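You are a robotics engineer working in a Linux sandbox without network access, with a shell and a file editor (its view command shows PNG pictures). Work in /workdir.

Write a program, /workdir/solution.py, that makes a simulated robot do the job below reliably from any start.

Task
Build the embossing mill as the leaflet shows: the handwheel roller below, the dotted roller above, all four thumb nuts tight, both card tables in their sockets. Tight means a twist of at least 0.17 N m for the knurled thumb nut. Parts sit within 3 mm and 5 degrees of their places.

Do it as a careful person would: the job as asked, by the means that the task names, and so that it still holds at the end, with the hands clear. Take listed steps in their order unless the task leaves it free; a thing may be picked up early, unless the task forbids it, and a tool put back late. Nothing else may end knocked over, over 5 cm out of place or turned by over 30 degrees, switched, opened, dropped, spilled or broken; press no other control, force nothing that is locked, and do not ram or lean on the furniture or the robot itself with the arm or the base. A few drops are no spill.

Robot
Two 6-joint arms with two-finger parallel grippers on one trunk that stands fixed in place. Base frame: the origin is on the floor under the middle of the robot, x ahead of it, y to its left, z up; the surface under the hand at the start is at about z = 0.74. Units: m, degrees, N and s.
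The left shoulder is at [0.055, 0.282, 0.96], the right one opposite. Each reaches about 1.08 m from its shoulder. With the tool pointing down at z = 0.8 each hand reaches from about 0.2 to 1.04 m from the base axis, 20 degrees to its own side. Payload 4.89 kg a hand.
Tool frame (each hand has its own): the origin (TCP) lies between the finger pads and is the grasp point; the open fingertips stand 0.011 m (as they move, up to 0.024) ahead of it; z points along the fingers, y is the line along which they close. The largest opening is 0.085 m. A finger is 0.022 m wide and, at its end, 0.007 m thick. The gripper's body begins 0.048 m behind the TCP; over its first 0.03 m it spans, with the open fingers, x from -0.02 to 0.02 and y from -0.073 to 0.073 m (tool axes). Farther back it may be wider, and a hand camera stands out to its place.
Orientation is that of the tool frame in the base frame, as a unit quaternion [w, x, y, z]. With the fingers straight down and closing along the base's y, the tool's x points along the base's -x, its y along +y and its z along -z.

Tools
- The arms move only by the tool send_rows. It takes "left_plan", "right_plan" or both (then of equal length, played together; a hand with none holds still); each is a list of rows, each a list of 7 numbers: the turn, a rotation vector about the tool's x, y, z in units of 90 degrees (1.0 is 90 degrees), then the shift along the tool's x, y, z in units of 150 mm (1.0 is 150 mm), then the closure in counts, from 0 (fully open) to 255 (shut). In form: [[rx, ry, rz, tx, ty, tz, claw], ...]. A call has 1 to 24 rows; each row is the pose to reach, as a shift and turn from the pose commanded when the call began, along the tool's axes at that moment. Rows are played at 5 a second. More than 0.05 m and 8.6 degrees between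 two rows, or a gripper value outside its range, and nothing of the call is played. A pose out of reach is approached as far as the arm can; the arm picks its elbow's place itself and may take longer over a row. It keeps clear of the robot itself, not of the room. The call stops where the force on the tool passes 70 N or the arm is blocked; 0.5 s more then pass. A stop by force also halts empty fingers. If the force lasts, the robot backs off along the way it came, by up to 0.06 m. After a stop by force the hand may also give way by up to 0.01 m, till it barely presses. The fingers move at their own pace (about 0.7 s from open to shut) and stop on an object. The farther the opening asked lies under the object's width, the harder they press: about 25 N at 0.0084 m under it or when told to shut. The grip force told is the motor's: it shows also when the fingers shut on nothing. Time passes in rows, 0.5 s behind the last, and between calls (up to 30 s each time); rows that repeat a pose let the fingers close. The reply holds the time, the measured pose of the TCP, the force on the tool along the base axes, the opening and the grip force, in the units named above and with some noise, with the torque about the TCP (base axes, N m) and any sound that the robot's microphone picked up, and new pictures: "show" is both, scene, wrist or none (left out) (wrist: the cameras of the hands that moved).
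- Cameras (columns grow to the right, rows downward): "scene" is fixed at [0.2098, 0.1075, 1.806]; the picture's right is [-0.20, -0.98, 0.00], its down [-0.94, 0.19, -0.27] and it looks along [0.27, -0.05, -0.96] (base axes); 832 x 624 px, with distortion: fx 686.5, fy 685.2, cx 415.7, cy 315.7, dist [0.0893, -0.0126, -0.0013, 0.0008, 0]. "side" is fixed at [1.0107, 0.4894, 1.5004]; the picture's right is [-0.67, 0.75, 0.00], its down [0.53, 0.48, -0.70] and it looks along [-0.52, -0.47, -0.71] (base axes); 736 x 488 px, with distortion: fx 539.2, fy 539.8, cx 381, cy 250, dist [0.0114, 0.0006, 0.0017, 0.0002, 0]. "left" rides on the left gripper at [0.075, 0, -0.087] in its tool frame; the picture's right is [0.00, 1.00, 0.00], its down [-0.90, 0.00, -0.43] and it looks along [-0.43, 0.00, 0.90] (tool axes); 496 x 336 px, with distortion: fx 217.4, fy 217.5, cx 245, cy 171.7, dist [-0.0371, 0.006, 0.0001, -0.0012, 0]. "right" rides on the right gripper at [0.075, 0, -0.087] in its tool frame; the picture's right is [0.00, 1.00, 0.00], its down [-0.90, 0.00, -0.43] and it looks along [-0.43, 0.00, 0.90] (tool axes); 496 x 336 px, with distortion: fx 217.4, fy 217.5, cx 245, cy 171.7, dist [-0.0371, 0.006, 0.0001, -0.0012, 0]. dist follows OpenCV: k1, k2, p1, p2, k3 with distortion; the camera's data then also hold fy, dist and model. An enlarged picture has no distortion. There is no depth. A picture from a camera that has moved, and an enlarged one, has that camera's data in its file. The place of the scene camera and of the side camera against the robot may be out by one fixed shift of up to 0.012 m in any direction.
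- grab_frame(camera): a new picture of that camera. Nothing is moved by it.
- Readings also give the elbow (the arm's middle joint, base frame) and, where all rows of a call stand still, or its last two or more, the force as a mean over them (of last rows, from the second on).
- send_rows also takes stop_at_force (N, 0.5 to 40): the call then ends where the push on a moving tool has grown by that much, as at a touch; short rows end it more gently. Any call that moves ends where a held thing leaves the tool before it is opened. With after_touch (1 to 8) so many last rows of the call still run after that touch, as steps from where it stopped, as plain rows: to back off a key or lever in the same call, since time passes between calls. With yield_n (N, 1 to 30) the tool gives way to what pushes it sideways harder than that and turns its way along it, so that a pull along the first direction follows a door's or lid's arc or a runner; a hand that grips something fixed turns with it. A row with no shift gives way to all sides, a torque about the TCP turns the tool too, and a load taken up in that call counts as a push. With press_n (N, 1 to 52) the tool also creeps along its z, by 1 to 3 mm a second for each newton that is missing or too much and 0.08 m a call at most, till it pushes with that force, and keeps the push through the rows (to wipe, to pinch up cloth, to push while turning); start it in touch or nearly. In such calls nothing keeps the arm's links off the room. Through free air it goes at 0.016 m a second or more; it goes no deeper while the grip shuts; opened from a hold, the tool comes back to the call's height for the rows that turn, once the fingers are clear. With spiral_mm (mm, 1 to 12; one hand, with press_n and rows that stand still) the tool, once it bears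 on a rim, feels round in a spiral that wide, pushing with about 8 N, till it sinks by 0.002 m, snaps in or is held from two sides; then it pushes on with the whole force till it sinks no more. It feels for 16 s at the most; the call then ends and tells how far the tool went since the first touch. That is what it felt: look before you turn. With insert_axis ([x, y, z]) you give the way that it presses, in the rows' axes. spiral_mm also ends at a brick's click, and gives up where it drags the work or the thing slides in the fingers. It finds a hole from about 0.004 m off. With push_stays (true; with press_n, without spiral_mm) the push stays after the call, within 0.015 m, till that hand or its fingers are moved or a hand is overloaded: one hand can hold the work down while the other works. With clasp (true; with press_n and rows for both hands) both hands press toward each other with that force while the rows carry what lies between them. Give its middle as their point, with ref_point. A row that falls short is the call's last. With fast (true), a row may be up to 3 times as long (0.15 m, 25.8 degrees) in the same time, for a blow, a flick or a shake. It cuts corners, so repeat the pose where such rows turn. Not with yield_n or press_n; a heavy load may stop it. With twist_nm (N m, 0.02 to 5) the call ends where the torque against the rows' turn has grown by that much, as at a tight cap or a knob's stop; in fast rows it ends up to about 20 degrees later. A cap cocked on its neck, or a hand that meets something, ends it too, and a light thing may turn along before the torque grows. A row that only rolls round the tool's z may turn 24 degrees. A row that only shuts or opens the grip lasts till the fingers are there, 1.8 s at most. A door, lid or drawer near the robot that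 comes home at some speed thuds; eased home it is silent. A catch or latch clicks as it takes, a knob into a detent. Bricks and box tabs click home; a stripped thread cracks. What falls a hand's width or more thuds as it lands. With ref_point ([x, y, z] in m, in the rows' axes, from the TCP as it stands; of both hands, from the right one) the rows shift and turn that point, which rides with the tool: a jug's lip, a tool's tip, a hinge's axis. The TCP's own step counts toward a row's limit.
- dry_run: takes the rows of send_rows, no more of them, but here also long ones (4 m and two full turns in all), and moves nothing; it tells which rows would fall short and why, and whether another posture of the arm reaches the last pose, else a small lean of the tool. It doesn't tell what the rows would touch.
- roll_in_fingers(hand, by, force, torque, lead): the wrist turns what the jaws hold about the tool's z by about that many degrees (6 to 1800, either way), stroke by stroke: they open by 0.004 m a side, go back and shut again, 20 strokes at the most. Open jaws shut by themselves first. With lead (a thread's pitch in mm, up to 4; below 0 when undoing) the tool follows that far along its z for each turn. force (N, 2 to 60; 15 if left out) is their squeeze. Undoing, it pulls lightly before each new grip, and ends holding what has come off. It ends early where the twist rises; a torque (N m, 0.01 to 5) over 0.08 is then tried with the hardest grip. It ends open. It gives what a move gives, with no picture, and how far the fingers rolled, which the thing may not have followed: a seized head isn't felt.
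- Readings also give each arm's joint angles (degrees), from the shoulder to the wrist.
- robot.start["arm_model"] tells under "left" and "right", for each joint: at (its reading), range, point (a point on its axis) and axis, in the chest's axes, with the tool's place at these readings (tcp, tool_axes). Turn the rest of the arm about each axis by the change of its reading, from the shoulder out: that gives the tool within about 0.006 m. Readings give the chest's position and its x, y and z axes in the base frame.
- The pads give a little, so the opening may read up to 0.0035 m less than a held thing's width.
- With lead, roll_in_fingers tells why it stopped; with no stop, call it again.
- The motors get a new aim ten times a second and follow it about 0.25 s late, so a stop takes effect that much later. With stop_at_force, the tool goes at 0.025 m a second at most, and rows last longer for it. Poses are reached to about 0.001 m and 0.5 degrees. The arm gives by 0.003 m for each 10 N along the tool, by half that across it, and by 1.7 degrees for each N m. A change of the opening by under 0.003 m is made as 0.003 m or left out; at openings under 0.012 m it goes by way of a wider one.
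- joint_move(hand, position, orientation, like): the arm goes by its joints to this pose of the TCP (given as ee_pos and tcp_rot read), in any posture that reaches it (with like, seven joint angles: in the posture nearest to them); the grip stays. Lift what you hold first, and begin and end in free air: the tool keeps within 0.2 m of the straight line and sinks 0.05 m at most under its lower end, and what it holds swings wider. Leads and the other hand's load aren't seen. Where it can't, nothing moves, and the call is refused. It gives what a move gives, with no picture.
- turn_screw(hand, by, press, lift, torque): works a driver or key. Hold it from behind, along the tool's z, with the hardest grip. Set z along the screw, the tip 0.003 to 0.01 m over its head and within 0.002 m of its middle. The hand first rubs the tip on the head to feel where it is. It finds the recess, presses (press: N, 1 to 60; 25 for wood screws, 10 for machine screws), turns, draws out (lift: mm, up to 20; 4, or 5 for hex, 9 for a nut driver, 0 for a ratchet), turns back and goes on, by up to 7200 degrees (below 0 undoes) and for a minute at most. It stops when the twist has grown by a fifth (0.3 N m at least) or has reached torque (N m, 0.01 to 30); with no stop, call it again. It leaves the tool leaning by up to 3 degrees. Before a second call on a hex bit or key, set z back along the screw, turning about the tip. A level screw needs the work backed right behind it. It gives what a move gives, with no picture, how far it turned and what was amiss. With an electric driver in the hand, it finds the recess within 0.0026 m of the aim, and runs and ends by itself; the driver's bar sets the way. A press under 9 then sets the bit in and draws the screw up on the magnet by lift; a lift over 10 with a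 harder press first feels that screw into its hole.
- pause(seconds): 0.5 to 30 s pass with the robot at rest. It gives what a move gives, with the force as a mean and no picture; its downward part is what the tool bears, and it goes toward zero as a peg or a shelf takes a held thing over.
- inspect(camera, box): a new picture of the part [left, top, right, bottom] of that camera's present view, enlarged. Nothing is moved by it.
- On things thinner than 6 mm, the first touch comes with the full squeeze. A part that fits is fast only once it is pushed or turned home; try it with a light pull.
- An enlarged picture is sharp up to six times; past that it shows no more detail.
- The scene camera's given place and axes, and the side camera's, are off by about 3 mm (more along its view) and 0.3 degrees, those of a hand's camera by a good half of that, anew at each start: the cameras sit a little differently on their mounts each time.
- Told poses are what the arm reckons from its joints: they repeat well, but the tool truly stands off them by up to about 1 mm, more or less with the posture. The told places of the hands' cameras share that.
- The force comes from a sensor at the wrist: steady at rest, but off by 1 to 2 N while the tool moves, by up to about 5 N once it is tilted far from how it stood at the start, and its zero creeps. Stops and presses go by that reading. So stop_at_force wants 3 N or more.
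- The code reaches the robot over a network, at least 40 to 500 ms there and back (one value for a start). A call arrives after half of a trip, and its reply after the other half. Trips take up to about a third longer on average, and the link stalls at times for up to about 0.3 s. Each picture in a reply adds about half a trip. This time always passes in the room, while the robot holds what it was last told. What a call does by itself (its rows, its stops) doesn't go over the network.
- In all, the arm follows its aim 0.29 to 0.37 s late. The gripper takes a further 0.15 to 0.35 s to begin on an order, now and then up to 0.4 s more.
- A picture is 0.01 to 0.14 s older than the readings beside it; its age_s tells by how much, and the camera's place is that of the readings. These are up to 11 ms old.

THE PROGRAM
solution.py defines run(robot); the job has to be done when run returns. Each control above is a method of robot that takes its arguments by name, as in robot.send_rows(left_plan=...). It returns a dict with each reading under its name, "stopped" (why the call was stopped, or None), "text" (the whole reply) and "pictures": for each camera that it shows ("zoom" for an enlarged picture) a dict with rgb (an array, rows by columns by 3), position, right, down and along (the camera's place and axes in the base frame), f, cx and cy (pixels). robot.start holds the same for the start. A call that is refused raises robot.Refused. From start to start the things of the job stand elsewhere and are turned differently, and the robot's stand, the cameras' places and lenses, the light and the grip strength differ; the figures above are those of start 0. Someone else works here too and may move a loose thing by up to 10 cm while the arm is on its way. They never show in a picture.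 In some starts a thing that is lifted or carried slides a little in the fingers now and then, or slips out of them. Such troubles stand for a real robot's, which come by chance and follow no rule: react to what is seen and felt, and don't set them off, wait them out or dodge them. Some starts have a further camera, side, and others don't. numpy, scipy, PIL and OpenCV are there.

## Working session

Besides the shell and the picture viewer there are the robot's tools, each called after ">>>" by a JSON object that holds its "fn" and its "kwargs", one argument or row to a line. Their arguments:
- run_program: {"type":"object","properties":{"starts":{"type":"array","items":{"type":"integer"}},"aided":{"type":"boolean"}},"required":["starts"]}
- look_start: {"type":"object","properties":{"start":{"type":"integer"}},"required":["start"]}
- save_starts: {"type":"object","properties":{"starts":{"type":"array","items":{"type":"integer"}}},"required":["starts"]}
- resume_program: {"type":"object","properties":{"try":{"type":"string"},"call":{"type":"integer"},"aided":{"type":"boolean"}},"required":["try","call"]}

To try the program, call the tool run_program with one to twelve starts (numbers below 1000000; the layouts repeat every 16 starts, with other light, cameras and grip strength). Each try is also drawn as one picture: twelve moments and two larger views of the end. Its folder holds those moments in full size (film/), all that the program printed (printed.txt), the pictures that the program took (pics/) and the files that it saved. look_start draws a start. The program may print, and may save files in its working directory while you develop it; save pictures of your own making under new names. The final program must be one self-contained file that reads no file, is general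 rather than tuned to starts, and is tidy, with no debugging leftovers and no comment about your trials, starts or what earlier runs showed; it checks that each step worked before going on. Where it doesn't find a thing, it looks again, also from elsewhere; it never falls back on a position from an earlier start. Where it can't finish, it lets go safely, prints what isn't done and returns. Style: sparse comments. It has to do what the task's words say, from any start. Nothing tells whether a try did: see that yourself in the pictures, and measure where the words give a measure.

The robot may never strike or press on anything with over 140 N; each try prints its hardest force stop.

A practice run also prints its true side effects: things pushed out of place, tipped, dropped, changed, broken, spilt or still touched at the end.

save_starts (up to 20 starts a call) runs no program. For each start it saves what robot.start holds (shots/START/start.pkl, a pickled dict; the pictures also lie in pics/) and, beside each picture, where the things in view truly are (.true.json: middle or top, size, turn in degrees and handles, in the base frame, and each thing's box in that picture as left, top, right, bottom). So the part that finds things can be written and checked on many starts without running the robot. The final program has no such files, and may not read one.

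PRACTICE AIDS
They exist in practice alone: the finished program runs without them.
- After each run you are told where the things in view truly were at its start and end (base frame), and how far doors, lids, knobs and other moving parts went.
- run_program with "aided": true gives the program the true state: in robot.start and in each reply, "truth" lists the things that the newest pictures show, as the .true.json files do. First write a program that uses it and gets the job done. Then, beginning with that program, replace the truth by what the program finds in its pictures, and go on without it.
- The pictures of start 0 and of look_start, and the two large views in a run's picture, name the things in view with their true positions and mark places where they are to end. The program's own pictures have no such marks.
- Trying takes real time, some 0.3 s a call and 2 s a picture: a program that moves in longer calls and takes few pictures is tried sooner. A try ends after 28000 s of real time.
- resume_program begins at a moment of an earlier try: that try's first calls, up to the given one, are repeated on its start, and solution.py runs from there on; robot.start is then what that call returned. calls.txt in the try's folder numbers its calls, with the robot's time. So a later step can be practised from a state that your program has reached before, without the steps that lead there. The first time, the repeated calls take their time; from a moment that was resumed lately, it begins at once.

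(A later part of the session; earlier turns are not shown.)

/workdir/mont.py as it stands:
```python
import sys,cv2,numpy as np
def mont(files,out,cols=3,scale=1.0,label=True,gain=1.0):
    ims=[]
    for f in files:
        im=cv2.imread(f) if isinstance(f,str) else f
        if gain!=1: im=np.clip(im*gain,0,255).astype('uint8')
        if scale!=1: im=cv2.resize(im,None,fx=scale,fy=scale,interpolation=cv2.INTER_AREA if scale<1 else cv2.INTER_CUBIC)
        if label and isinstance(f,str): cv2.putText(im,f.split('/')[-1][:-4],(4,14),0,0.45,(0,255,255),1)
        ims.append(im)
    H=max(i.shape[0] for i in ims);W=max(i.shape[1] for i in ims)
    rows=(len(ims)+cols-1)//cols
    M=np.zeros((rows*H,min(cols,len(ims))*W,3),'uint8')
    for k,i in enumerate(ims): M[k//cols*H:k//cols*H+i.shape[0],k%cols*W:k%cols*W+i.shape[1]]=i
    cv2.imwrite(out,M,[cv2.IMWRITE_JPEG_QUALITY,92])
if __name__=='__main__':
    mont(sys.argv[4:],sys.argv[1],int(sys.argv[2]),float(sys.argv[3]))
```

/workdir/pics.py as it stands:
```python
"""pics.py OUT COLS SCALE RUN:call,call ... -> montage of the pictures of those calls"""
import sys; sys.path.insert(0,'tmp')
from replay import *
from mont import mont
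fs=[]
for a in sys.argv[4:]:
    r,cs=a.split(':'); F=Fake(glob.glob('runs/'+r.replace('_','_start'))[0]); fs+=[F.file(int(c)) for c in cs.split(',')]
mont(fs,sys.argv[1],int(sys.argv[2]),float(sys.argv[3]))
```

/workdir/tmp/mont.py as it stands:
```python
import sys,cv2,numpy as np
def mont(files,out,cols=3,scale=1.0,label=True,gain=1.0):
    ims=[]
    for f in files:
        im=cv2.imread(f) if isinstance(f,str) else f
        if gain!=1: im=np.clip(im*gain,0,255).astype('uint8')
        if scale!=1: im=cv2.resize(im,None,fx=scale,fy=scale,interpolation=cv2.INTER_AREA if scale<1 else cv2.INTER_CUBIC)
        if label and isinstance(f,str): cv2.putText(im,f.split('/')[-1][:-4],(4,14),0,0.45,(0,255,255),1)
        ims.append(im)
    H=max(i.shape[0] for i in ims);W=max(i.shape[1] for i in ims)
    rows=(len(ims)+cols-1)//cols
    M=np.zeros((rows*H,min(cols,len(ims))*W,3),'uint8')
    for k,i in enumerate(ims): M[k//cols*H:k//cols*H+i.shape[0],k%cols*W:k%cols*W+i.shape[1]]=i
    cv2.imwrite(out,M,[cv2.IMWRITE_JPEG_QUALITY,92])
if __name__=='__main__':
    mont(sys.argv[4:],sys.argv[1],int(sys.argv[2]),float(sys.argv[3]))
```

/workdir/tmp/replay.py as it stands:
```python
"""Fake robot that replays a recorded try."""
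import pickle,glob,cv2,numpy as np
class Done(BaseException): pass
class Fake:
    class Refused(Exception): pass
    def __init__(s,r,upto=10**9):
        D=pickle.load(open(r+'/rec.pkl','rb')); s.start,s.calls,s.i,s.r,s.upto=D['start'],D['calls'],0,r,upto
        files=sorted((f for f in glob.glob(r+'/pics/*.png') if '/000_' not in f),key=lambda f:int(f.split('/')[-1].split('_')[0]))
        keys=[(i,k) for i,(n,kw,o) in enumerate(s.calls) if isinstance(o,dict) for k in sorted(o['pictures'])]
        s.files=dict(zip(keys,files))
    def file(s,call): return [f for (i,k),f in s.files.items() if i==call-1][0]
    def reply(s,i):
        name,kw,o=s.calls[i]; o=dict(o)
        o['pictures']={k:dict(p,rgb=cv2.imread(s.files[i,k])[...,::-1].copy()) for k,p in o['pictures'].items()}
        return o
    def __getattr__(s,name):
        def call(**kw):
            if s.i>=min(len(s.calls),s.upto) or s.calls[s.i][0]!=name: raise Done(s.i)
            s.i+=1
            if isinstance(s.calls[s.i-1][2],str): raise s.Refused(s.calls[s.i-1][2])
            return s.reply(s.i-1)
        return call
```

>>> {"fn": "run_program", "kwargs": {
  "starts": [200,202,205,206,208,210,212,214]
}}

```text
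start 200: the program ran to its end; ended at 1382 s after 662 calls; force stops 0; side effects: none; picture: runs/019_start200/film.png
truly, at the start (base frame, m): lower bearing block middle [0.332, 0.101, 0.759], turned 1.0 degrees; lower bearing block middle [0.489, -0.351, 0.75], turned -91.0 degrees; spacer block middle [0.528, 0.401, 0.762], turned 17.0 degrees; spacer block middle [0.618, -0.109, 0.762], turned -174.0 degrees; bearing cap middle [0.652, 0.357, 0.754], turned 139.0 degrees; bearing cap middle [0.459, -0.246, 0.757], turned -166.0 degrees; handwheel roller middle [0.329, -0.134, 0.767], turned -77.0 degrees; dotted roller middle [0.387, 0.155, 0.775], turned -90.0 degrees; card table middle [0.505, 0.282, 0.772], turned 107.0 degrees; card table middle [0.604, -0.282, 0.772], turned 104.0 degrees; knurled thumb nut middle [0.441, 0.184, 0.755], turned -46.0 degrees; knurled thumb nut middle [0.337, 0.202, 0.755], turned 129.0 degrees; knurled thumb nut middle [0.413, 0.044, 0.755], turned -39.0 degrees; knurled thumb nut middle [0.542, -0.215, 0.755], turned -81.0 degrees; mill base middle [0.532, 0.04, 0.796], turned -90.0 degrees; grey work board middle [0.472, 0.04, 0.759], turned -90.0 degrees
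truly, at the end (base frame, m): lower bearing block middle [0.532, 0.11, 0.776], turned 90.0 degrees; lower bearing block middle [0.532, -0.03, 0.776], turned -90.0 degrees; spacer block middle [0.531, 0.11, 0.8], turned 89.0 degrees; spacer block middle [0.532, -0.03, 0.8], turned 91.0 degrees; bearing cap middle [0.532, 0.11, 0.821], turned -90.0 degrees; bearing cap middle [0.532, -0.03, 0.821], turned 91.0 degrees; handwheel roller middle [0.532, 0.024, 0.786], turned -90.0 degrees; dotted roller middle [0.532, 0.04, 0.812], turned 90.0 degrees; card table middle [0.49, 0.04, 0.79], turned 91.0 degrees; card table middle [0.574, 0.041, 0.79], turned 90.0 degrees; knurled thumb nut middle [0.56, -0.03, 0.835], turned -87.0 degrees; knurled thumb nut middle [0.56, 0.11, 0.835], turned 112.0 degrees; knurled thumb nut middle [0.504, 0.11, 0.835], turned -56.0 degrees; knurled thumb nut middle [0.504, -0.03, 0.835], turned -91.0 degrees; embossing mill leaflet middle [0.789, -0.037, 0.873], turned -88.0 degrees
stopped in row 5 (right hand): the held thing left the tool; the commanded pose is now the measured one; trying again
the thumb nut has moved; trying again
all parts are fitted and the nuts are tight
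clock 1381.5 calls 662

start 202: the program ran to its end; ended at 1303 s after 623 calls; force stops 0; side effects: none; picture: runs/019_start202/film.png
truly, at the start (base frame, m): lower bearing block middle [0.252, 0.135, 0.758], turned -135.0 degrees; lower bearing block middle [0.41, -0.21, 0.759], turned -2.0 degrees; spacer block middle [0.351, 0.303, 0.762], turned 68.0 degrees; spacer block middle [0.253, -0.135, 0.762], turned -49.0 degrees; bearing cap middle [0.577, 0.281, 0.757], turned -82.0 degrees; bearing cap middle [0.482, -0.166, 0.757], turned -63.0 degrees; handwheel roller middle [0.337, -0.091, 0.775], turned -90.0 degrees; dotted roller middle [0.337, 0.155, 0.775], turned -90.0 degrees; card table middle [0.564, 0.388, 0.772], turned -18.0 degrees; card table middle [0.526, -0.353, 0.77], turned -52.0 degrees; knurled thumb nut middle [0.444, -0.076, 0.755], turned 97.0 degrees; knurled thumb nut middle [0.406, 0.225, 0.755], turned -92.0 degrees; knurled thumb nut middle [0.343, -0.251, 0.755], turned -57.0 degrees; knurled thumb nut middle [0.382, 0.082, 0.755], turned -98.0 degrees; embossing mill leaflet middle [0.706, -0.021, 0.873], turned -92.0 degrees; mill base middle [0.482, 0.04, 0.796], turned -90.0 degrees
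truly, at the end (base frame, m): lower bearing block middle [0.482, 0.111, 0.776], turned -90.0 degrees; lower bearing block middle [0.482, -0.03, 0.776], turned -90.0 degrees; spacer block middle [0.482, 0.11, 0.8], turned -90.0 degrees; spacer block middle [0.482, -0.03, 0.8], turned -90.0 degrees; bearing cap middle [0.482, 0.11, 0.821], turned -90.0 degrees; bearing cap middle [0.483, -0.029, 0.821], turned -90.0 degrees; handwheel roller middle [0.482, 0.024, 0.786], turned -90.0 degrees; dotted roller middle [0.482, 0.041, 0.812], turned 90.0 degrees; card table middle [0.524, 0.041, 0.79], turned -90.0 degrees; card table middle [0.44, 0.041, 0.79], turned -90.0 degrees; knurled thumb nut middle [0.454, -0.03, 0.835], turned 28.0 degrees; knurled thumb nut middle [0.51, 0.11, 0.835], turned -113.0 degrees; knurled thumb nut middle [0.51, -0.03, 0.835], turned -97.0 degrees; knurled thumb nut middle [0.454, 0.11, 0.835], turned -118.0 degrees; embossing mill leaflet middle [0.706, -0.021, 0.873], turned -92.0 degrees
all parts are fitted and the nuts are tight
clock 1303.3 calls 623

start 205: the program ran to its end; ended at 1286 s after 674 calls; force stops 0; side effects: none; picture: runs/019_start205/film.png
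truly, at the start (base frame, m): lower bearing block middle [0.782, 0.309, 0.759], turned -100.0 degrees; lower bearing block middle [0.543, -0.249, 0.759], turned -131.0 degrees; spacer block middle [0.55, 0.348, 0.762], turned 178.0 degrees; spacer block middle [0.692, 0.157, 0.762], turned 90.0 degrees; bearing cap middle [0.48, 0.245, 0.757], turned -167.0 degrees; bearing cap middle [0.635, -0.186, 0.757], turned -142.0 degrees; handwheel roller middle [0.537, -0.091, 0.775], turned -90.0 degrees; dotted roller middle [0.537, 0.155, 0.775], turned -90.0 degrees; card table middle [0.77, 0.429, 0.771], turned -102.0 degrees; card table middle [0.61, -0.383, 0.76], turned -31.0 degrees; knurled thumb nut middle [0.779, 0.167, 0.755], turned -73.0 degrees; knurled thumb nut middle [0.659, 0.434, 0.746], turned 117.0 degrees; knurled thumb nut middle [0.778, 0.008, 0.755], turned -93.0 degrees; knurled thumb nut middle [0.446, -0.122, 0.751], turned 93.0 degrees; grey work board middle [0.622, 0.04, 0.759], turned -90.0 degrees; mill base middle [0.682, 0.04, 0.796], turned -90.0 degrees
truly, at the end (base frame, m): lower bearing block middle [0.68, 0.11, 0.776], turned -89.0 degrees; lower bearing block middle [0.682, -0.03, 0.776], turned -89.0 degrees; spacer block middle [0.682, -0.03, 0.8], turned 90.0 degrees; spacer block middle [0.68, 0.11, 0.8], turned 91.0 degrees; bearing cap middle [0.68, 0.111, 0.821], turned 91.0 degrees; bearing cap middle [0.682, -0.03, 0.821], turned 90.0 degrees; handwheel roller middle [0.681, 0.023, 0.786], turned -89.0 degrees; dotted roller middle [0.681, 0.041, 0.812], turned -89.0 degrees; card table middle [0.723, 0.04, 0.79], turned -89.0 degrees; card table middle [0.639, 0.039, 0.79], turned -89.0 degrees; knurled thumb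 nut middle [0.652, 0.11, 0.835], turned -88.0 degrees; knurled thumb nut middle [0.708, 0.111, 0.835], turned -163.0 degrees; knurled thumb nut middle [0.71, -0.029, 0.835], turned -107.0 degrees; knurled thumb nut middle [0.654, -0.03, 0.835], turned -26.0 degrees; embossing mill leaflet middle [0.915, -0.041, 0.873], turned -91.0 degrees
all parts are fitted and the nuts are tight
clock 1285.9 calls 674

start 206: the program ran to its end; ended at 1241 s after 613 calls; force stops 0; side effects: none; picture: runs/019_start206/film.png
truly, at the start (base frame, m): lower bearing block middle [0.412, 0.274, 0.759], turned 86.0 degrees; lower bearing block middle [0.365, -0.268, 0.759], turned -146.0 degrees; spacer block middle [0.51, 0.201, 0.762], turned -52.0 degrees; spacer block middle [0.429, -0.123, 0.762], turned -46.0 degrees; bearing cap middle [0.463, 0.448, 0.75], turned -149.0 degrees; bearing cap middle [0.338, 0.049, 0.757], turned -88.0 degrees; handwheel roller middle [0.337, -0.091, 0.775], turned -90.0 degrees; dotted roller middle [0.337, 0.155, 0.775], turned -90.0 degrees; card table middle [0.497, 0.365, 0.772], turned 0.0 degrees; card table middle [0.489, -0.261, 0.772], turned 36.0 degrees; knurled thumb nut middle [0.601, 0.363, 0.746], turned -136.0 degrees; knurled thumb nut middle [0.38, 0.352, 0.755], turned -45.0 degrees; knurled thumb nut middle [0.381, 0.135, 0.755], turned -136.0 degrees; knurled thumb nut middle [0.577, -0.126, 0.755], turned -115.0 degrees; embossing mill leaflet middle [0.744, 0.062, 0.873], turned -88.0 degrees; mill base middle [0.482, 0.04, 0.796], turned -90.0 degrees
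truly, at the end (base frame, m): lower bearing block middle [0.481, 0.11, 0.776], turned 90.0 degrees; lower bearing block middle [0.482, -0.031, 0.776], turned -90.0 degrees; spacer block middle [0.481, 0.11, 0.8], turned -90.0 degrees; spacer block middle [0.482, -0.03, 0.8], turned -90.0 degrees; bearing cap middle [0.482, -0.03, 0.821], turned 89.0 degrees; bearing cap middle [0.482, 0.11, 0.821], turned -89.0 degrees; handwheel roller middle [0.482, 0.022, 0.786], turned -90.0 degrees; dotted roller middle [0.482, 0.041, 0.812], turned -90.0 degrees; card table middle [0.524, 0.04, 0.79], turned 90.0 degrees; card table middle [0.44, 0.04, 0.79], turned 89.0 degrees; knurled thumb nut middle [0.454, 0.11, 0.835], turned -140.0 degrees; knurled thumb nut middle [0.51, -0.03, 0.835], turned -53.0 degrees; knurled thumb nut middle [0.51, 0.11, 0.835], turned -146.0 degrees; knurled thumb nut middle [0.454, -0.03, 0.835], turned -152.0 degrees
no thumb nut is to be seen; trying again
all parts are fitted and the nuts are tight
clock 1240.7 calls 613

start 208: the program ran to its end; ended at 1296 s after 616 calls; force stops 0; side effects: none; picture: runs/019_start208/film.png
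truly, at the start (base frame, m): lower bearing block middle [0.677, 0.022, 0.759], turned 172.0 degrees; lower bearing block middle [0.54, -0.353, 0.756], turned 112.0 degrees; spacer block middle [0.593, 0.213, 0.762], turned -64.0 degrees; spacer block middle [0.387, 0.04, 0.762], turned 85.0 degrees; bearing cap middle [0.539, 0.379, 0.757], turned 54.0 degrees; bearing cap middle [0.453, -0.225, 0.757], turned 71.0 degrees; handwheel roller middle [0.437, -0.091, 0.775], turned -90.0 degrees; dotted roller middle [0.437, 0.155, 0.775], turned -90.0 degrees; card table middle [0.623, 0.417, 0.772], turned -85.0 degrees; card table middle [0.636, -0.257, 0.772], turned -93.0 degrees; knurled thumb nut middle [0.567, 0.298, 0.755], turned -166.0 degrees; knurled thumb nut middle [0.683, 0.276, 0.755], turned 77.0 degrees; knurled thumb nut middle [0.51, 0.192, 0.755], turned -136.0 degrees; knurled thumb nut middle [0.694, -0.207, 0.751], turned 165.0 degrees; mill base middle [0.582, 0.04, 0.796], turned -90.0 degrees; grey work board middle [0.522, 0.04, 0.759], turned -90.0 degrees
truly, at the end (base frame, m): lower bearing block middle [0.582, -0.03, 0.776], turned 90.0 degrees; lower bearing block middle [0.582, 0.111, 0.776], turned 90.0 degrees; spacer block middle [0.582, 0.11, 0.8], turned 90.0 degrees; spacer block middle [0.582, -0.03, 0.8], turned 90.0 degrees; bearing cap middle [0.582, 0.11, 0.821], turned 90.0 degrees; bearing cap middle [0.582, -0.03, 0.821], turned 91.0 degrees; handwheel roller middle [0.582, 0.023, 0.786], turned -90.0 degrees; dotted roller middle [0.582, 0.041, 0.812], turned 90.0 degrees; card table middle [0.54, 0.04, 0.79], turned -90.0 degrees; card table middle [0.624, 0.04, 0.79], turned -90.0 degrees; knurled thumb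 nut middle [0.554, -0.03, 0.835], turned 117.0 degrees; knurled thumb nut middle [0.554, 0.11, 0.835], turned 65.0 degrees; knurled thumb nut middle [0.61, 0.11, 0.835], turned 179.0 degrees; knurled thumb nut middle [0.61, -0.03, 0.835], turned 147.0 degrees
all parts are fitted and the nuts are tight
clock 1296.0 calls 616

start 210: the program ran to its end; ended at 1108 s after 596 calls; force stops 0; side effects: none; picture: runs/019_start210/film.png
truly, at the start (base frame, m): lower bearing block middle [0.677, 0.386, 0.759], turned -165.0 degrees; lower bearing block middle [0.621, -0.141, 0.759], turned 9.0 degrees; spacer block middle [0.332, 0.149, 0.75], turned -3.0 degrees; spacer block middle [0.559, 0.166, 0.762], turned -77.0 degrees; bearing cap middle [0.562, 0.281, 0.757], turned -98.0 degrees; bearing cap middle [0.467, -0.272, 0.757], turned 52.0 degrees; handwheel roller middle [0.374, -0.179, 0.767], turned -78.0 degrees; dotted roller middle [0.437, 0.155, 0.775], turned -90.0 degrees; card table middle [0.502, 0.359, 0.772], turned 12.0 degrees; card table middle [0.575, -0.319, 0.772], turned 96.0 degrees; knurled thumb nut middle [0.472, 0.262, 0.755], turned 8.0 degrees; knurled thumb nut middle [0.484, 0.085, 0.755], turned 41.0 degrees; knurled thumb nut middle [0.662, -0.351, 0.749], turned 116.0 degrees; knurled thumb nut middle [0.396, 0.051, 0.755], turned 19.0 degrees; mill base middle [0.582, 0.04, 0.796], turned -90.0 degrees; embossing mill leaflet middle [0.835, 0.003, 0.873], turned -88.0 degrees
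truly, at the end (base frame, m): lower bearing block middle [0.582, 0.109, 0.776], turned -90.0 degrees; lower bearing block middle [0.582, -0.031, 0.776], turned 90.0 degrees; spacer block middle [0.582, -0.031, 0.8], turned 90.0 degrees; spacer block middle [0.582, 0.109, 0.8], turned -90.0 degrees; bearing cap middle [0.582, 0.11, 0.821], turned 90.0 degrees; bearing cap middle [0.582, -0.03, 0.821], turned 90.0 degrees; handwheel roller middle [0.582, 0.023, 0.786], turned -90.0 degrees; dotted roller middle [0.582, 0.04, 0.812], turned -90.0 degrees; card table middle [0.54, 0.039, 0.79], turned 90.0 degrees; card table middle [0.624, 0.039, 0.79], turned 90.0 degrees; knurled thumb nut middle [0.61, 0.109, 0.835], turned -4.0 degrees; knurled thumb nut middle [0.554, 0.109, 0.835], turned 29.0 degrees; knurled thumb nut middle [0.554, -0.031, 0.835], turned 34.0 degrees; knurled thumb nut middle [0.61, -0.031, 0.835], turned 4.0 degrees; embossing mill leaflet middle [0.835, 0.003, 0.873], turned -88.0 degrees
all parts are fitted and the nuts are tight
clock 1107.5 calls 596

start 212: the program ran to its end; ended at 1251 s after 602 calls; force stops 0; side effects: none; picture: runs/019_start212/film.png
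truly, at the start (base frame, m): lower bearing block middle [0.393, 0.32, 0.759], turned -64.0 degrees; lower bearing block middle [0.511, -0.248, 0.759], turned 8.0 degrees; spacer block middle [0.502, 0.452, 0.75], turned 83.0 degrees; spacer block middle [0.477, -0.127, 0.762], turned -166.0 degrees; bearing cap middle [0.326, 0.205, 0.757], turned 168.0 degrees; bearing cap middle [0.445, -0.305, 0.757], turned 10.0 degrees; handwheel roller middle [0.331, 0.02, 0.767], turned 87.0 degrees; dotted roller middle [0.387, 0.155, 0.775], turned -90.0 degrees; card table middle [0.499, 0.271, 0.772], turned 60.0 degrees; card table middle [0.33, -0.194, 0.772], turned -1.0 degrees; knurled thumb nut middle [0.428, 0.127, 0.755], turned -120.0 degrees; knurled thumb nut middle [0.647, 0.386, 0.749], turned 7.0 degrees; knurled thumb nut middle [0.632, -0.245, 0.755], turned -158.0 degrees; knurled thumb nut middle [0.418, -0.071, 0.755], turned 30.0 degrees; embossing mill leaflet middle [0.797, 0.006, 0.873], turned -79.0 degrees; mill base middle [0.532, 0.04, 0.796], turned -90.0 degrees
truly, at the end (base frame, m): lower bearing block middle [0.532, 0.11, 0.776], turned -90.0 degrees; lower bearing block middle [0.532, -0.03, 0.776], turned 90.0 degrees; spacer block middle [0.532, 0.11, 0.8], turned 90.0 degrees; spacer block middle [0.532, -0.03, 0.8], turned 90.0 degrees; bearing cap middle [0.532, 0.11, 0.821], turned 90.0 degrees; bearing cap middle [0.532, -0.03, 0.821], turned -89.0 degrees; handwheel roller middle [0.532, 0.023, 0.786], turned -90.0 degrees; dotted roller middle [0.532, 0.04, 0.812], turned -90.0 degrees; card table middle [0.49, 0.04, 0.79], turned 89.0 degrees; card table middle [0.574, 0.042, 0.795], turned -89.0 degrees; knurled thumb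 nut middle [0.56, 0.11, 0.835], turned -128.0 degrees; knurled thumb nut middle [0.504, 0.11, 0.835], turned 24.0 degrees; knurled thumb nut middle [0.56, -0.03, 0.835], turned -175.0 degrees; knurled thumb nut middle [0.504, -0.03, 0.835], turned 0.0 degrees; embossing mill leaflet middle [0.797, 0.006, 0.873], turned -79.0 degrees
all parts are fitted and the nuts are tight
clock 1250.9 calls 602

start 214: the program ran to its end; ended at 1157 s after 592 calls; force stops 0; side effects: none; picture: runs/019_start214/film.png
truly, at the start (base frame, m): lower bearing block middle [0.479, 0.205, 0.759], turned 4.0 degrees; lower bearing block middle [0.619, -0.216, 0.759], turned 116.0 degrees; spacer block middle [0.693, 0.307, 0.761], turned -97.0 degrees; spacer block middle [0.594, -0.353, 0.76], turned -44.0 degrees; bearing cap middle [0.385, 0.157, 0.757], turned -1.0 degrees; bearing cap middle [0.536, -0.119, 0.757], turned -147.0 degrees; handwheel roller middle [0.437, -0.091, 0.775], turned -90.0 degrees; dotted roller middle [0.437, 0.155, 0.775], turned -90.0 degrees; card table middle [0.559, 0.437, 0.769], turned -112.0 degrees; card table middle [0.471, -0.263, 0.772], turned 161.0 degrees; knurled thumb nut middle [0.391, 0.049, 0.755], turned -89.0 degrees; knurled thumb nut middle [0.677, 0.079, 0.755], turned -56.0 degrees; knurled thumb nut middle [0.361, -0.037, 0.755], turned -119.0 degrees; knurled thumb nut middle [0.699, -0.236, 0.746], turned 45.0 degrees; mill base middle [0.582, 0.04, 0.796], turned -90.0 degrees; grey work board middle [0.522, 0.04, 0.759], turned -90.0 degrees
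truly, at the end (base frame, m): lower bearing block middle [0.581, 0.111, 0.776], turned -90.0 degrees; lower bearing block middle [0.582, -0.03, 0.776], turned 90.0 degrees; spacer block middle [0.581, 0.111, 0.8], turned -90.0 degrees; spacer block middle [0.582, -0.03, 0.8], turned -90.0 degrees; bearing cap middle [0.581, 0.111, 0.821], turned -90.0 degrees; bearing cap middle [0.582, -0.029, 0.821], turned 90.0 degrees; handwheel roller middle [0.582, 0.026, 0.786], turned -90.0 degrees; dotted roller middle [0.582, 0.041, 0.812], turned -90.0 degrees; card table middle [0.539, 0.041, 0.79], turned -90.0 degrees; card table middle [0.624, 0.041, 0.79], turned 90.0 degrees; knurled thumb nut middle [0.554, -0.03, 0.835], turned -90.0 degrees; knurled thumb nut middle [0.61, 0.11, 0.835], turned -67.0 degrees; knurled thumb nut middle [0.61, -0.03, 0.835], turned -152.0 degrees; knurled thumb nut middle [0.554, 0.11, 0.835], turned 36.0 degrees
all parts are fitted and the nuts are tight
clock 1156.8 calls 592
```

```bash
cd /workdir; n=$(grep -n "fit_one card table" runs/019_start212/log.txt | head -1 | cut -d: -f1); sed -n "$n,\$p" runs/019_start212/log.txt | grep -v "feel_load$\| aim \[\|= feel_load\|fit feel_load" | sed 's/  */ /g' | cut -c1-210; ls runs/019_start212 runs/019_start212/film | head -40
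```

```text
 541 1134 fit_one card table 0.0000
 541 1134 examine <card table [-32.9 231. 23.8] z[-0.3 0.7 57.3] h-120.6 s0.65>
 543 1138 - send l 13 [ 34. 230.9 167.1] z[-16.7 -0.2 -54.8] h90.1 w85.2 g0 [ 0.1 -1.1 0.1] 
 545 1141 - send l 6 [-59.5 231.9 179.1] z[ 17.7 -0.1 -54.5] h90.2 w85.2 g0 [ 0.4 -0.1 0.1] 
 546 1141 identified <card table [-32.7 230.7 23.6] z[ 0.1 0.1 57.3] h-120.5 s0.58>
 546 1141 = examine <card table [-32.7 230.7 23.6] z[ 0.1 0.1 57.3] h-120.5 s0.58> cpu 3.9
 546 1141 plan card table [-32.7 230.7 23.6] z[ 0.1 0.1 57.3] h-120.5 . . 0.0000
 547 1141 = plan <cost 13 w5/20 at[14. 54. 35.6] tilt0 goal [-41.9 -0.5 41.5] z[ 0. 0. 57.3] h-90.0> cpu 1.3
 547 1141 pick <card table [-32.7 230.7 23.6] z[ 0.1 0.1 57.3] h-120.5 s0.58> <cost 13 w5/20 at[14. 54. 35.6] tilt0 goal [-41.9 -0.5 41.5] z[ 0. 0. 57.3] h-90.0>
 548 1149 - send l 6 [-71.6 191.3 117.8] z[ -0.1 -0.2 -57.3] h59.2 w85.2 g0 [ 0.2 -0.3 0.1] 
 549 1151 - send l 2 [-72.7 191.5 104. ] z[ -0. 0.4 -57.3] h59.5 w20.1 g0 [ 0.5 -0.6 0.7] 
 550 1151 fit pick s0.52 d[ 0.2 -0.3 0. ] a0.0
 551 1155 - send l 10 {'stop_at_force': 6} [-71.8 191.4 59.8] z[ 0.1 -0.1 -57.3] h59.5 w20.1 g0 [ 0. -0.5 0.3] 
 552 1156 - send l 1 [-71.8 191.4 59.8] z[ -0.1 -0.1 -57.3] h59.5 w4.8 g41 [-0.1 -0.5 0.3] 
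 553 1158 - send l 5 {'stop_at_force': 18} [-71.6 191.2 74.4] z[ -0.1 -0.2 -57.3] h59.5 w4.8 g40 [-0.1 -0.4 -1.5] 
 553 1158 insert [-42. 0. 41.5]
 554 1160 - send l 5 [-72.1 191.1 166.6] z[ -0.1 -0.2 -57.3] h59.5 w4.8 g41 [-0.2 -0.4 -0.7] 
 555 1163 - send l 8 [-55.3 -54. 167.1] z[ 0.3 -0.3 -57.3] h90.2 w4.8 g40 [ 0.2 0.5 -0.5] 
 556 1163 held [-14.5 54.3 36.3] [179.2 -0.7 0.3]
 557 1163 drift [0.5 0.1] -0.01 [0.59, 168.52]
 558 1167 - send l 9 [-56.1 -53.5 94.1] z[ -0.2 -0.4 -57.3] h89.6 w4.8 g40 [-0.4 -0.6 -0.8] 
 559 1167 held [-14. 54.3 36.3] [179.2 -1.1 -0.1]
 560 1167 drift [0.6 0.2] -0.07 [0.52, 91.97]
 561 1170 - send l 2 [-56.2 -53.2 92. ] z[ -0.3 -0.9 -57.3] h89.1 w4.8 g40 [ 0. -0.7 -0.8] 
 561 1170 lower 0.8275 3
 562 1174 - send l 15 {'stop_at_force': 4} [-56.1 -53.3 78.8] z[ -0.2 -0.7 -57.3] h89.1 w4.8 g40 [ 0.1 -1.4 1.8] 
 562 1174 = lower True cpu 0.0
 563 1176 - send l 1 [-56.3 -53.4 77.7] z[ -0.2 -0.7 -57.3] h89.1 w14.1 g0 [ 0.1 -0.4 0. ] 
 564 1178 - send l 4 [-56. -52.5 112.8] z[ -0.2 -0.7 -57.3] h89.1 w14.1 g0 [-0.5 -0.2 -0.4] 
 565 1179 - send l 2 [-55.8 -52.4 132.7] z[ -0.2 -0.7 -57.3] h89.1 w14.1 g0 [-0.1 -0.4 -0.8] 
 566 1180 - send l 2 [-56.2 -52.4 131.6] z[ -0.2 -0.7 -57.3] h89.1 w14.1 g0 [-0.3 -0.3 -0.4] 
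 566 1180 seen_in_place card table [-42. 0. 41.5]
 567 1180 fit seen_in_place s0.51 d[ 0. -0.2 -0.1] a0.9
 567 1180 = seen_in_place True cpu 0.1
 567 1180 fit_one card table 0.0000
 568 1186 - send l 18 [227.4 521.9 347.2] z[ -0.2 -0.4 -57.3] h89.8 w14.1 g0 [ 0.5 -0.5 -0.5] 
 568 1186 examine <card table [-201.8 -235.1 23.9] z[ 0.2 -0.2 57.3] h179.2 s0.61>
 570 1189 - send r 12 [-152.5 -282.5 167.6] z[-12. 11.7 -54.8] h45.0 w85.2 g0 [ 1.1 -0.6 -0.7] 
 572 1192 - send r 6 [-219.4 -215.2 181. ] z[ 12.6 -12.3 -54.5] h44.9 w85.2 g0 [ 2.7 0.2 -0.7] 
 573 1192 identified <card table [-201.8 -234. 23.5] z[ 0.1 0.1 57.3] h-0.7 s0.58>
 573 1192 = examine <card table [-201.8 -234. 23.5] z[ 0.1 0.1 57.3] h-0.7 s0.58> cpu 4.1
 573 1192 plan card table [-201.8 -234. 23.5] z[ 0.1 0.1 57.3] h-0.7 . . 0.0000
 574 1192 = plan <cost 15 w5/20 at[-14. 54. 35.6] tilt0 goal [42.6 0.2 41.5] z[-0. 0. 57.3] h-90.1> cpu 2.1
 574 1192 pick <card table [-201.8 -234. 23.5] z[ 0.1 0.1 57.3] h-0.7 s0.58> <cost 15 w5/20 at[-14. 54. 35.6] tilt0 goal [42.6 0.2 41.5] z[-0. 0. 57.3] h-90.1>
 575 1204 - send r 20 [-160.2 -219.5 129.6] z[ 2.1 -2.8 -57.2] h155.4 w85.2 g0 [ 1.4 0.4 -0.5] 
 576 1206 - send r 7 [-148.1 -221.5 117.8] z[ -0.1 -0.5 -57.3] h179.3 w85.2 g0 [ 1.2 0. -0.7] 
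 577 1208 - send r 2 [-147.3 -220.1 104.4] z[ -0.1 0.1 -57.3] h179.3 w20.1 g0 [ 1.6 -0.4 -0.6] 
 578 1208 fit pick s0.52 d[-0. 0.3 0.1] a0.1
 579 1212 - send r 11 {'stop_at_force': 6} [-148. -220.1 59.3] z[ -0.1 0.1 -57.3] h179.3 w20.1 g0 [ 1.3 0.3 -0.7] 
 580 1214 - send r 1 [-147.9 -220.1 59.4] z[ -0.1 0.1 -57.3] h179.3 w4.8 g40 [ 1.3 0.6 -0.6] 
 581 1216 - send r 5 {'stop_at_force': 18} [-147.8 -220. 74.1] z[ 0. 0. -57.3] h179.3 w4.8 g40 [ 1.7 -0.2 -2.2] 
 581 1216 insert [42. 0. 41.5]
 582 1218 - send r 5 [-147.8 -220.1 166.8] z[ -0.1 0.1 -57.3] h179.3 w4.8 g40 [ 1.1 0.1 -1.6] 
 583 1222 - send r 13 [ 57.4 -53.5 165.4] z[ -0.3 -0.2 -57.3] h89.6 w4.8 g41 [ 1.4 -0.5 -1.3] 
 584 1222 held [14.2 53.4 35.5] [-179.7 -0.1 -0.8]
 585 1222 drift [0.2 0. ] -0.04 [0.71, 99.84]
 586 1226 - send r 9 [ 57.2 -53.6 92.6] z[ -0.2 0.3 -57.3] h90.2 w4.8 g40 [ 1.3 0.1 -1.8] 
 587 1226 held [13.9 52.1 36. ] [-178.6 -0.5 -2.4]
 588 1226 drift [ 0.2 -0.2] 0.05 [0.65, 45.62]
 589 1228 - send r 2 [ 57.7 -52.7 89.3] z[ -1.7 1.4 -57.3] h90.2 w4.8 g40 [ 1.6 -1. -1.6] 
 589 1228 lower 0.8250 3
 590 1230 - send r 15 {'stop_at_force': 4} [ 57.6 -52.8 86.9] z[ -1.7 1.4 -57.3] h90.2 w4.8 g40 [ 0.9 -0.4 -0.5] stopped in row 6 (right hand): the force on the tool changed by as much as was asked; the 
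 591 1235 - send r 2 {'press_n': 5, 'spiral_mm': 3} [ 57.2 -52.9 76.2] z[ -3. 6.4 -56.9] h90.5 w5.1 g40 [ 1.2 0. -0.3] stopped in row 2 (right hand): it sank and bears again, or is held from two sides; the com 
 591 1235 = lower True cpu 0.0
 592 1237 - send r 1 [ 57.1 -53.9 76.3] z[ -3. 5.9 -56.9] h90.5 w14.1 g0 [ 1.1 -0.2 -0.8] 
 593 1238 - send r 4 [ 58.8 -57.1 111.1] z[ -3. 6. -56.9] h90.5 w14.1 g0 [ 0.9 0.4 -1.3] 
 594 1240 - send r 2 [ 58.8 -57.3 133. ] z[ -3. 5.9 -56.9] h90.5 w14.1 g0 [ 1. -0.3 -1.7] 
 595 1241 - send r 2 [ 58.7 -57.2 134.1] z[ -3. 6.4 -56.9] h90.5 w14.1 g0 [ 0.8 -0.3 -1.3] 
 595 1241 seen_in_place card table [42. 0. 41.5]
 596 1241 fit seen_in_place s0.29 d[-0.5 -0.8 -2.5] a1.2
 598 1244 - send r 4 [110.8 1.4 185. ] z[-16.5 -0.4 -54.9] h89.8 w85.2 g0 [ 0.2 -0.3 -0.1] 
 600 1247 - send r 6 [ 16.1 0.9 198.3] z[ 17.7 0. -54.5] h89.8 w85.2 g0 [ 2.6 -0.2 -1.9] 
 601 1247 fit seen_in_place s0.50 d[0.6 1. 0.8] a3.2
 601 1247 = seen_in_place True cpu 0.4
 601 1247 clear_hand
 602 1251 - send r 13 [ 230. -379.1 350.3] z[ 0. 0.1 -57.3] h90.2 w85.2 g0 [ 1.2 0.1 -1. ] 
runs/019_start212:
calls.txt
film
film.png
log.txt
pics
printed.txt
rec.pkl
solution.py

runs/019_start212/film:
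00_0s.png
01_36s.png
02_92s.png
03_150s.png
04_222s.png
05_325s.png
06_404s.png
07_566s.png
08_779s.png
09_1012s.png
10_1124s.png
11_1251s.png
```

View /workdir/runs/019_start212/film.png

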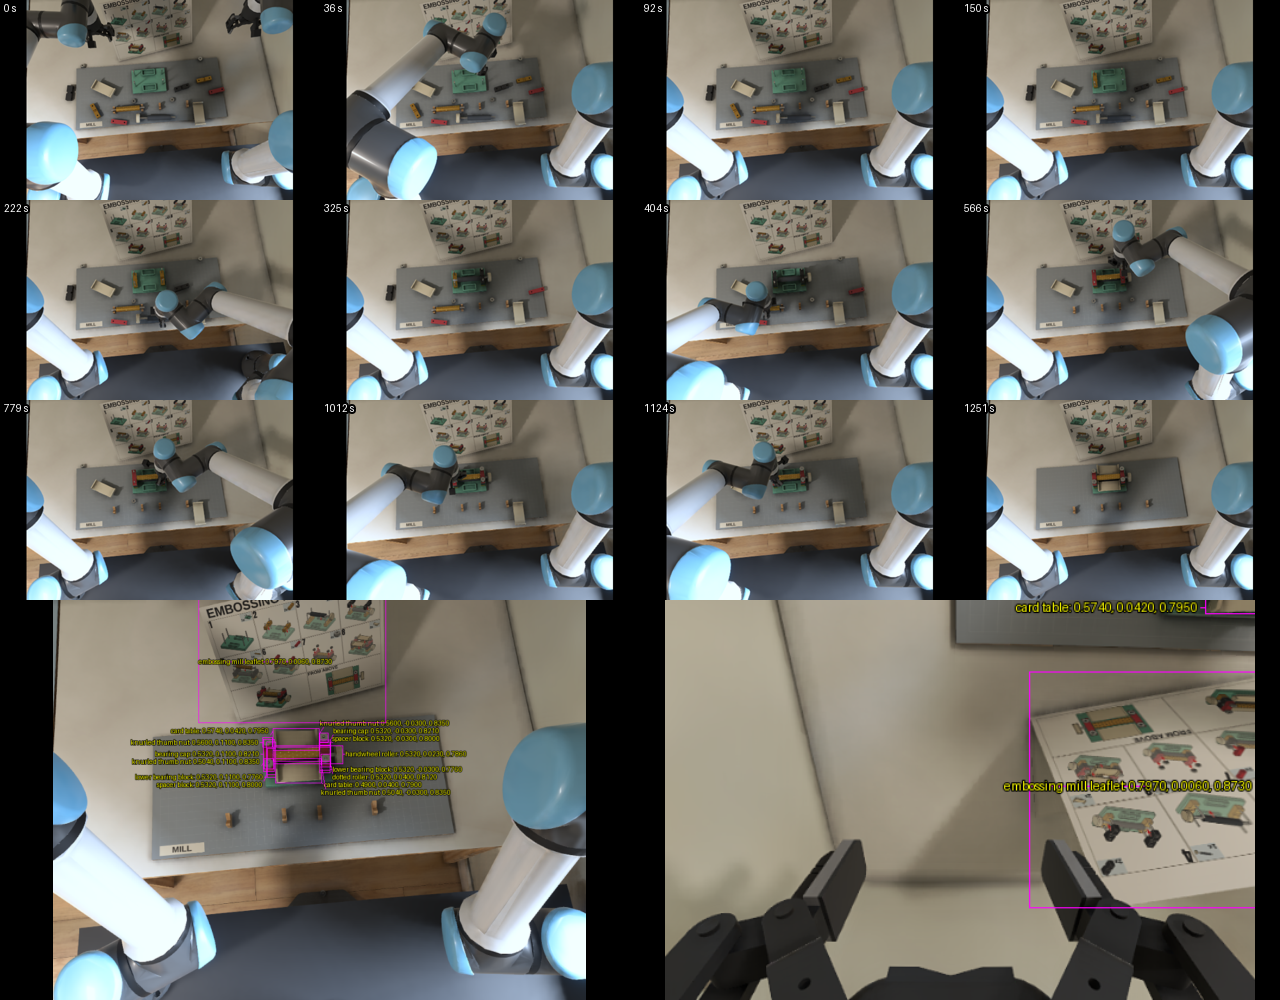

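```bash
cd /workdir && python3 pics.py tmp/a.jpg 3 1.05 019_212:584,587,588,596,599,601; for r in runs/01[79]_start*; do n=$(grep -n "fit_one card table" $r/log.txt | head -1 | cut -d: -f1); [ -n "$n" ] && sed -n "$n,\$p" $r/log.txt | grep " held \[\|press_n\|fit seen_in" | sed 's/  */ /g' | awk -v r=${r##*start} '{ if($3=="held"){$1=$2=$3="";printf "%s",$0} else if($3=="fit"){print "  ",r,$5,$6,$7,$8,$9,$10} else printf " PRESS"}'; done | sed 's/  */ /g' | head -40
```

```text
 [ 13.5 -53.6 35.1] [ 0.5 -179. -1. ] [ 14. -53.7 35.4] [ 0.4 -179.6 -0.6] 178 s0.49 d[ 0.5 -0.2 -0.5] a1.5
 [-13.9 -54.7 34.8] [ 0.1 -179.5 0.3] [-13.9 -54.5 34.8] [ 0.2 -179.5 0.1] 178 s0.62 d[-0.7 0.7 0.6] a1.3 
 [-14.4 -53.7 36.4] [ 0.3 -179. -0.3] [-14.4 -53.5 36.8] [ 0.3 -179. -0.2] 179 s0.60 d[-0.2 -0.1 -0.6] a0.8 
 [13.6 54.4 35.9] [ 0.2 -179. -0.7] [13.6 54.4 36. ] [ -0.1 -179.1 -0.2] PRESS 179 s0.62 d[-1. 0.4 0.9] a2.3 
 [-13.4 54.4 35.2] [ -0.1 -179.9 -0.8] [-13.4 54.1 34.8] [ -0.1 -179.8 -0.9] 182 s0.66 d[ 0.2 -0.1 -0.2] a1.2
 [14.3 54. 35.6] [-179.9 0. -1.2] [14.3 53.7 35. ] [-179.8 -0.6 -2. ] 182 s0.65 d[-0.9 0.4 0.9] a1.4 
 [12.7 53.5 36.7] [ 0.1 -179.8 -0.6] [12.9 53. 37.7] [ 0.1 176.4 0.8] 183 s0.60 d[ 0.3 -0.8 0.3] a0.5
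 [-13.8 -54.2 35.3] [ 0.3 -179.2 0.1] [-13.3 -54. 35.4] [ 0.7 -179.4 -0.3] 183 s0.60 d[-0.2 0.8 -0.2] a1.2 
 [-14.5 53.5 35.2] [-179.4 -0.2 0.6] [-14.2 53.4 35.4] [-179.1 -0.3 0.8] 190 s0.68 d[-0.4 -0.5 0.3] a1.1 
 [ 14. -53.7 36.2] [-179.6 -0.3 0.6] [ 14. -53.5 36.6] [-179.6 -0.5 0.4] PRESS 190 s0.58 d[1. 0.7 0.3] a1.1 
 [-14. -54.3 36.8] [179.8 0.3 -1.2] [-13.8 -53.6 36.5] [-179.6 -1.1 1.2] 200 s0.55 d[-0.2 0.6 0.1] a1.1 
 [ 14.1 -54.5 35.2] [ 0.6 -179.2 -0.7] [ 13.6 -54.6 35.3] [ 0.1 -179.6 -0.4] 200 s0.69 d[0. 0.6 1. ] a1.3
 [14.3 53.8 35.3] [ -0.5 -179.1 0.5] [14.8 53.6 34.9] [ -0.3 -179. -0.2] 202 s0.55 d[ 0.2 -0.2 0.4] a0.9
 [-14.2 -54.2 36.7] [-179.7 -0.1 0.7] [-14.3 -54. 36.9] [-179.9 -0.2 0.7] 202 s0.74 d[-0.1 0.2 -0.4] a1.0 
 [13.9 54.6 36.9] [-180. 0.1 -2.4] [14.2 54. 36.9] [179.5 -0.7 1.6] 205 s0.53 d[ 0.1 -0.3 -0.9] a0.6
 [11.2 -0.4 11.2] [-135.6 0.1 -117.9] [ 9.2 -54.3 42. ] [-178.4 0.2 -23.2] [-15. 54.4 36.8] [179.7 -0.6 -0.4] [-14.7 54. 36.7] [-179.7 0.3 0.4] 205 s0.67 d[-0.5 -0.5 -0.3] a1.2 
 [-14.6 53.8 35.9] [ -0.5 -179.8 0.3] [-14.3 53.8 35.7] [ -1.2 -179.6 1.4] 206 s0.56 d[-0.2 -0.5 -0. ] a1.1
 [ 13.5 -54. 36.1] [-179.5 -0.6 1.4] [ 14.1 -54.2 35.9] [-179.6 -0.4 0.7] 206 s0.54 d[ 0.7 -1. -2.1] a0.5
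 [ 13.5 -53.9 36.8] [ 0.2 -179.7 0.5] [ 13.7 -53.8 36.5] [ 0.3 -179.9 0.1] 208 s0.74 d[ 0.3 -0.4 -1. ]
 [-15.2 54.4 35.4] [ -0.3 -179.8 -0.8] [-14.6 53.7 35. ] [ -0.2 -179.8 -0.9] 208 s0.61 d[-0.3 -0.9 0.4] a1.1 
 [14.5 53. 35.7] [ -0.4 -178.8 -0.2] [14.4 53.2 35.7] [ -0.3 -179. 0.2] 210 s0.52 d[ 0.5 -0.3 -0.8] a0.5
 [-13.5 54. 35.5] [179.5 -0.8 -1.2] [-13.7 54. 35.4] [179.5 -0.6 -0.9] 210 s0.59 d[ 1.2 1. -2.3] a0.6
 210 s0.61 d[-0.5 -0.2 -0.4] a0.8 
 [-14.5 54.3 36.3] [179.2 -0.7 0.3] [-14. 54.3 36.3] [179.2 -1.1 -0.1] 212 s0.51 d[ 0. -0.2 -0.1] a0.9
 [14.2 53.4 35.5] [-179.7 -0.1 -0.8] [13.9 52.1 36. ] [-178.6 -0.5 -2.4] PRESS 212 s0.29 d[-0.5 -0.8 -2.5] a1.2 
 212 s0.50 d[0.6 1. 0.8] a3.2 
 [ 14.4 -54. 36.2] [ 0.1 -179.3 -0.4] [ 14.5 -54.1 37. ] [ 0.3 -179.6 -0.4] 214 s0.66 d[-0.2 0.4 0.2] a0.7 
 [-13.9 54.4 35.6] [-179.5 0. -1.2] [-14.2 54.5 35.3] [-179.4 -0.1 -1.3] PRESS 214 s0.71 d[-0. 0.1 -0.2] a1.3 
```

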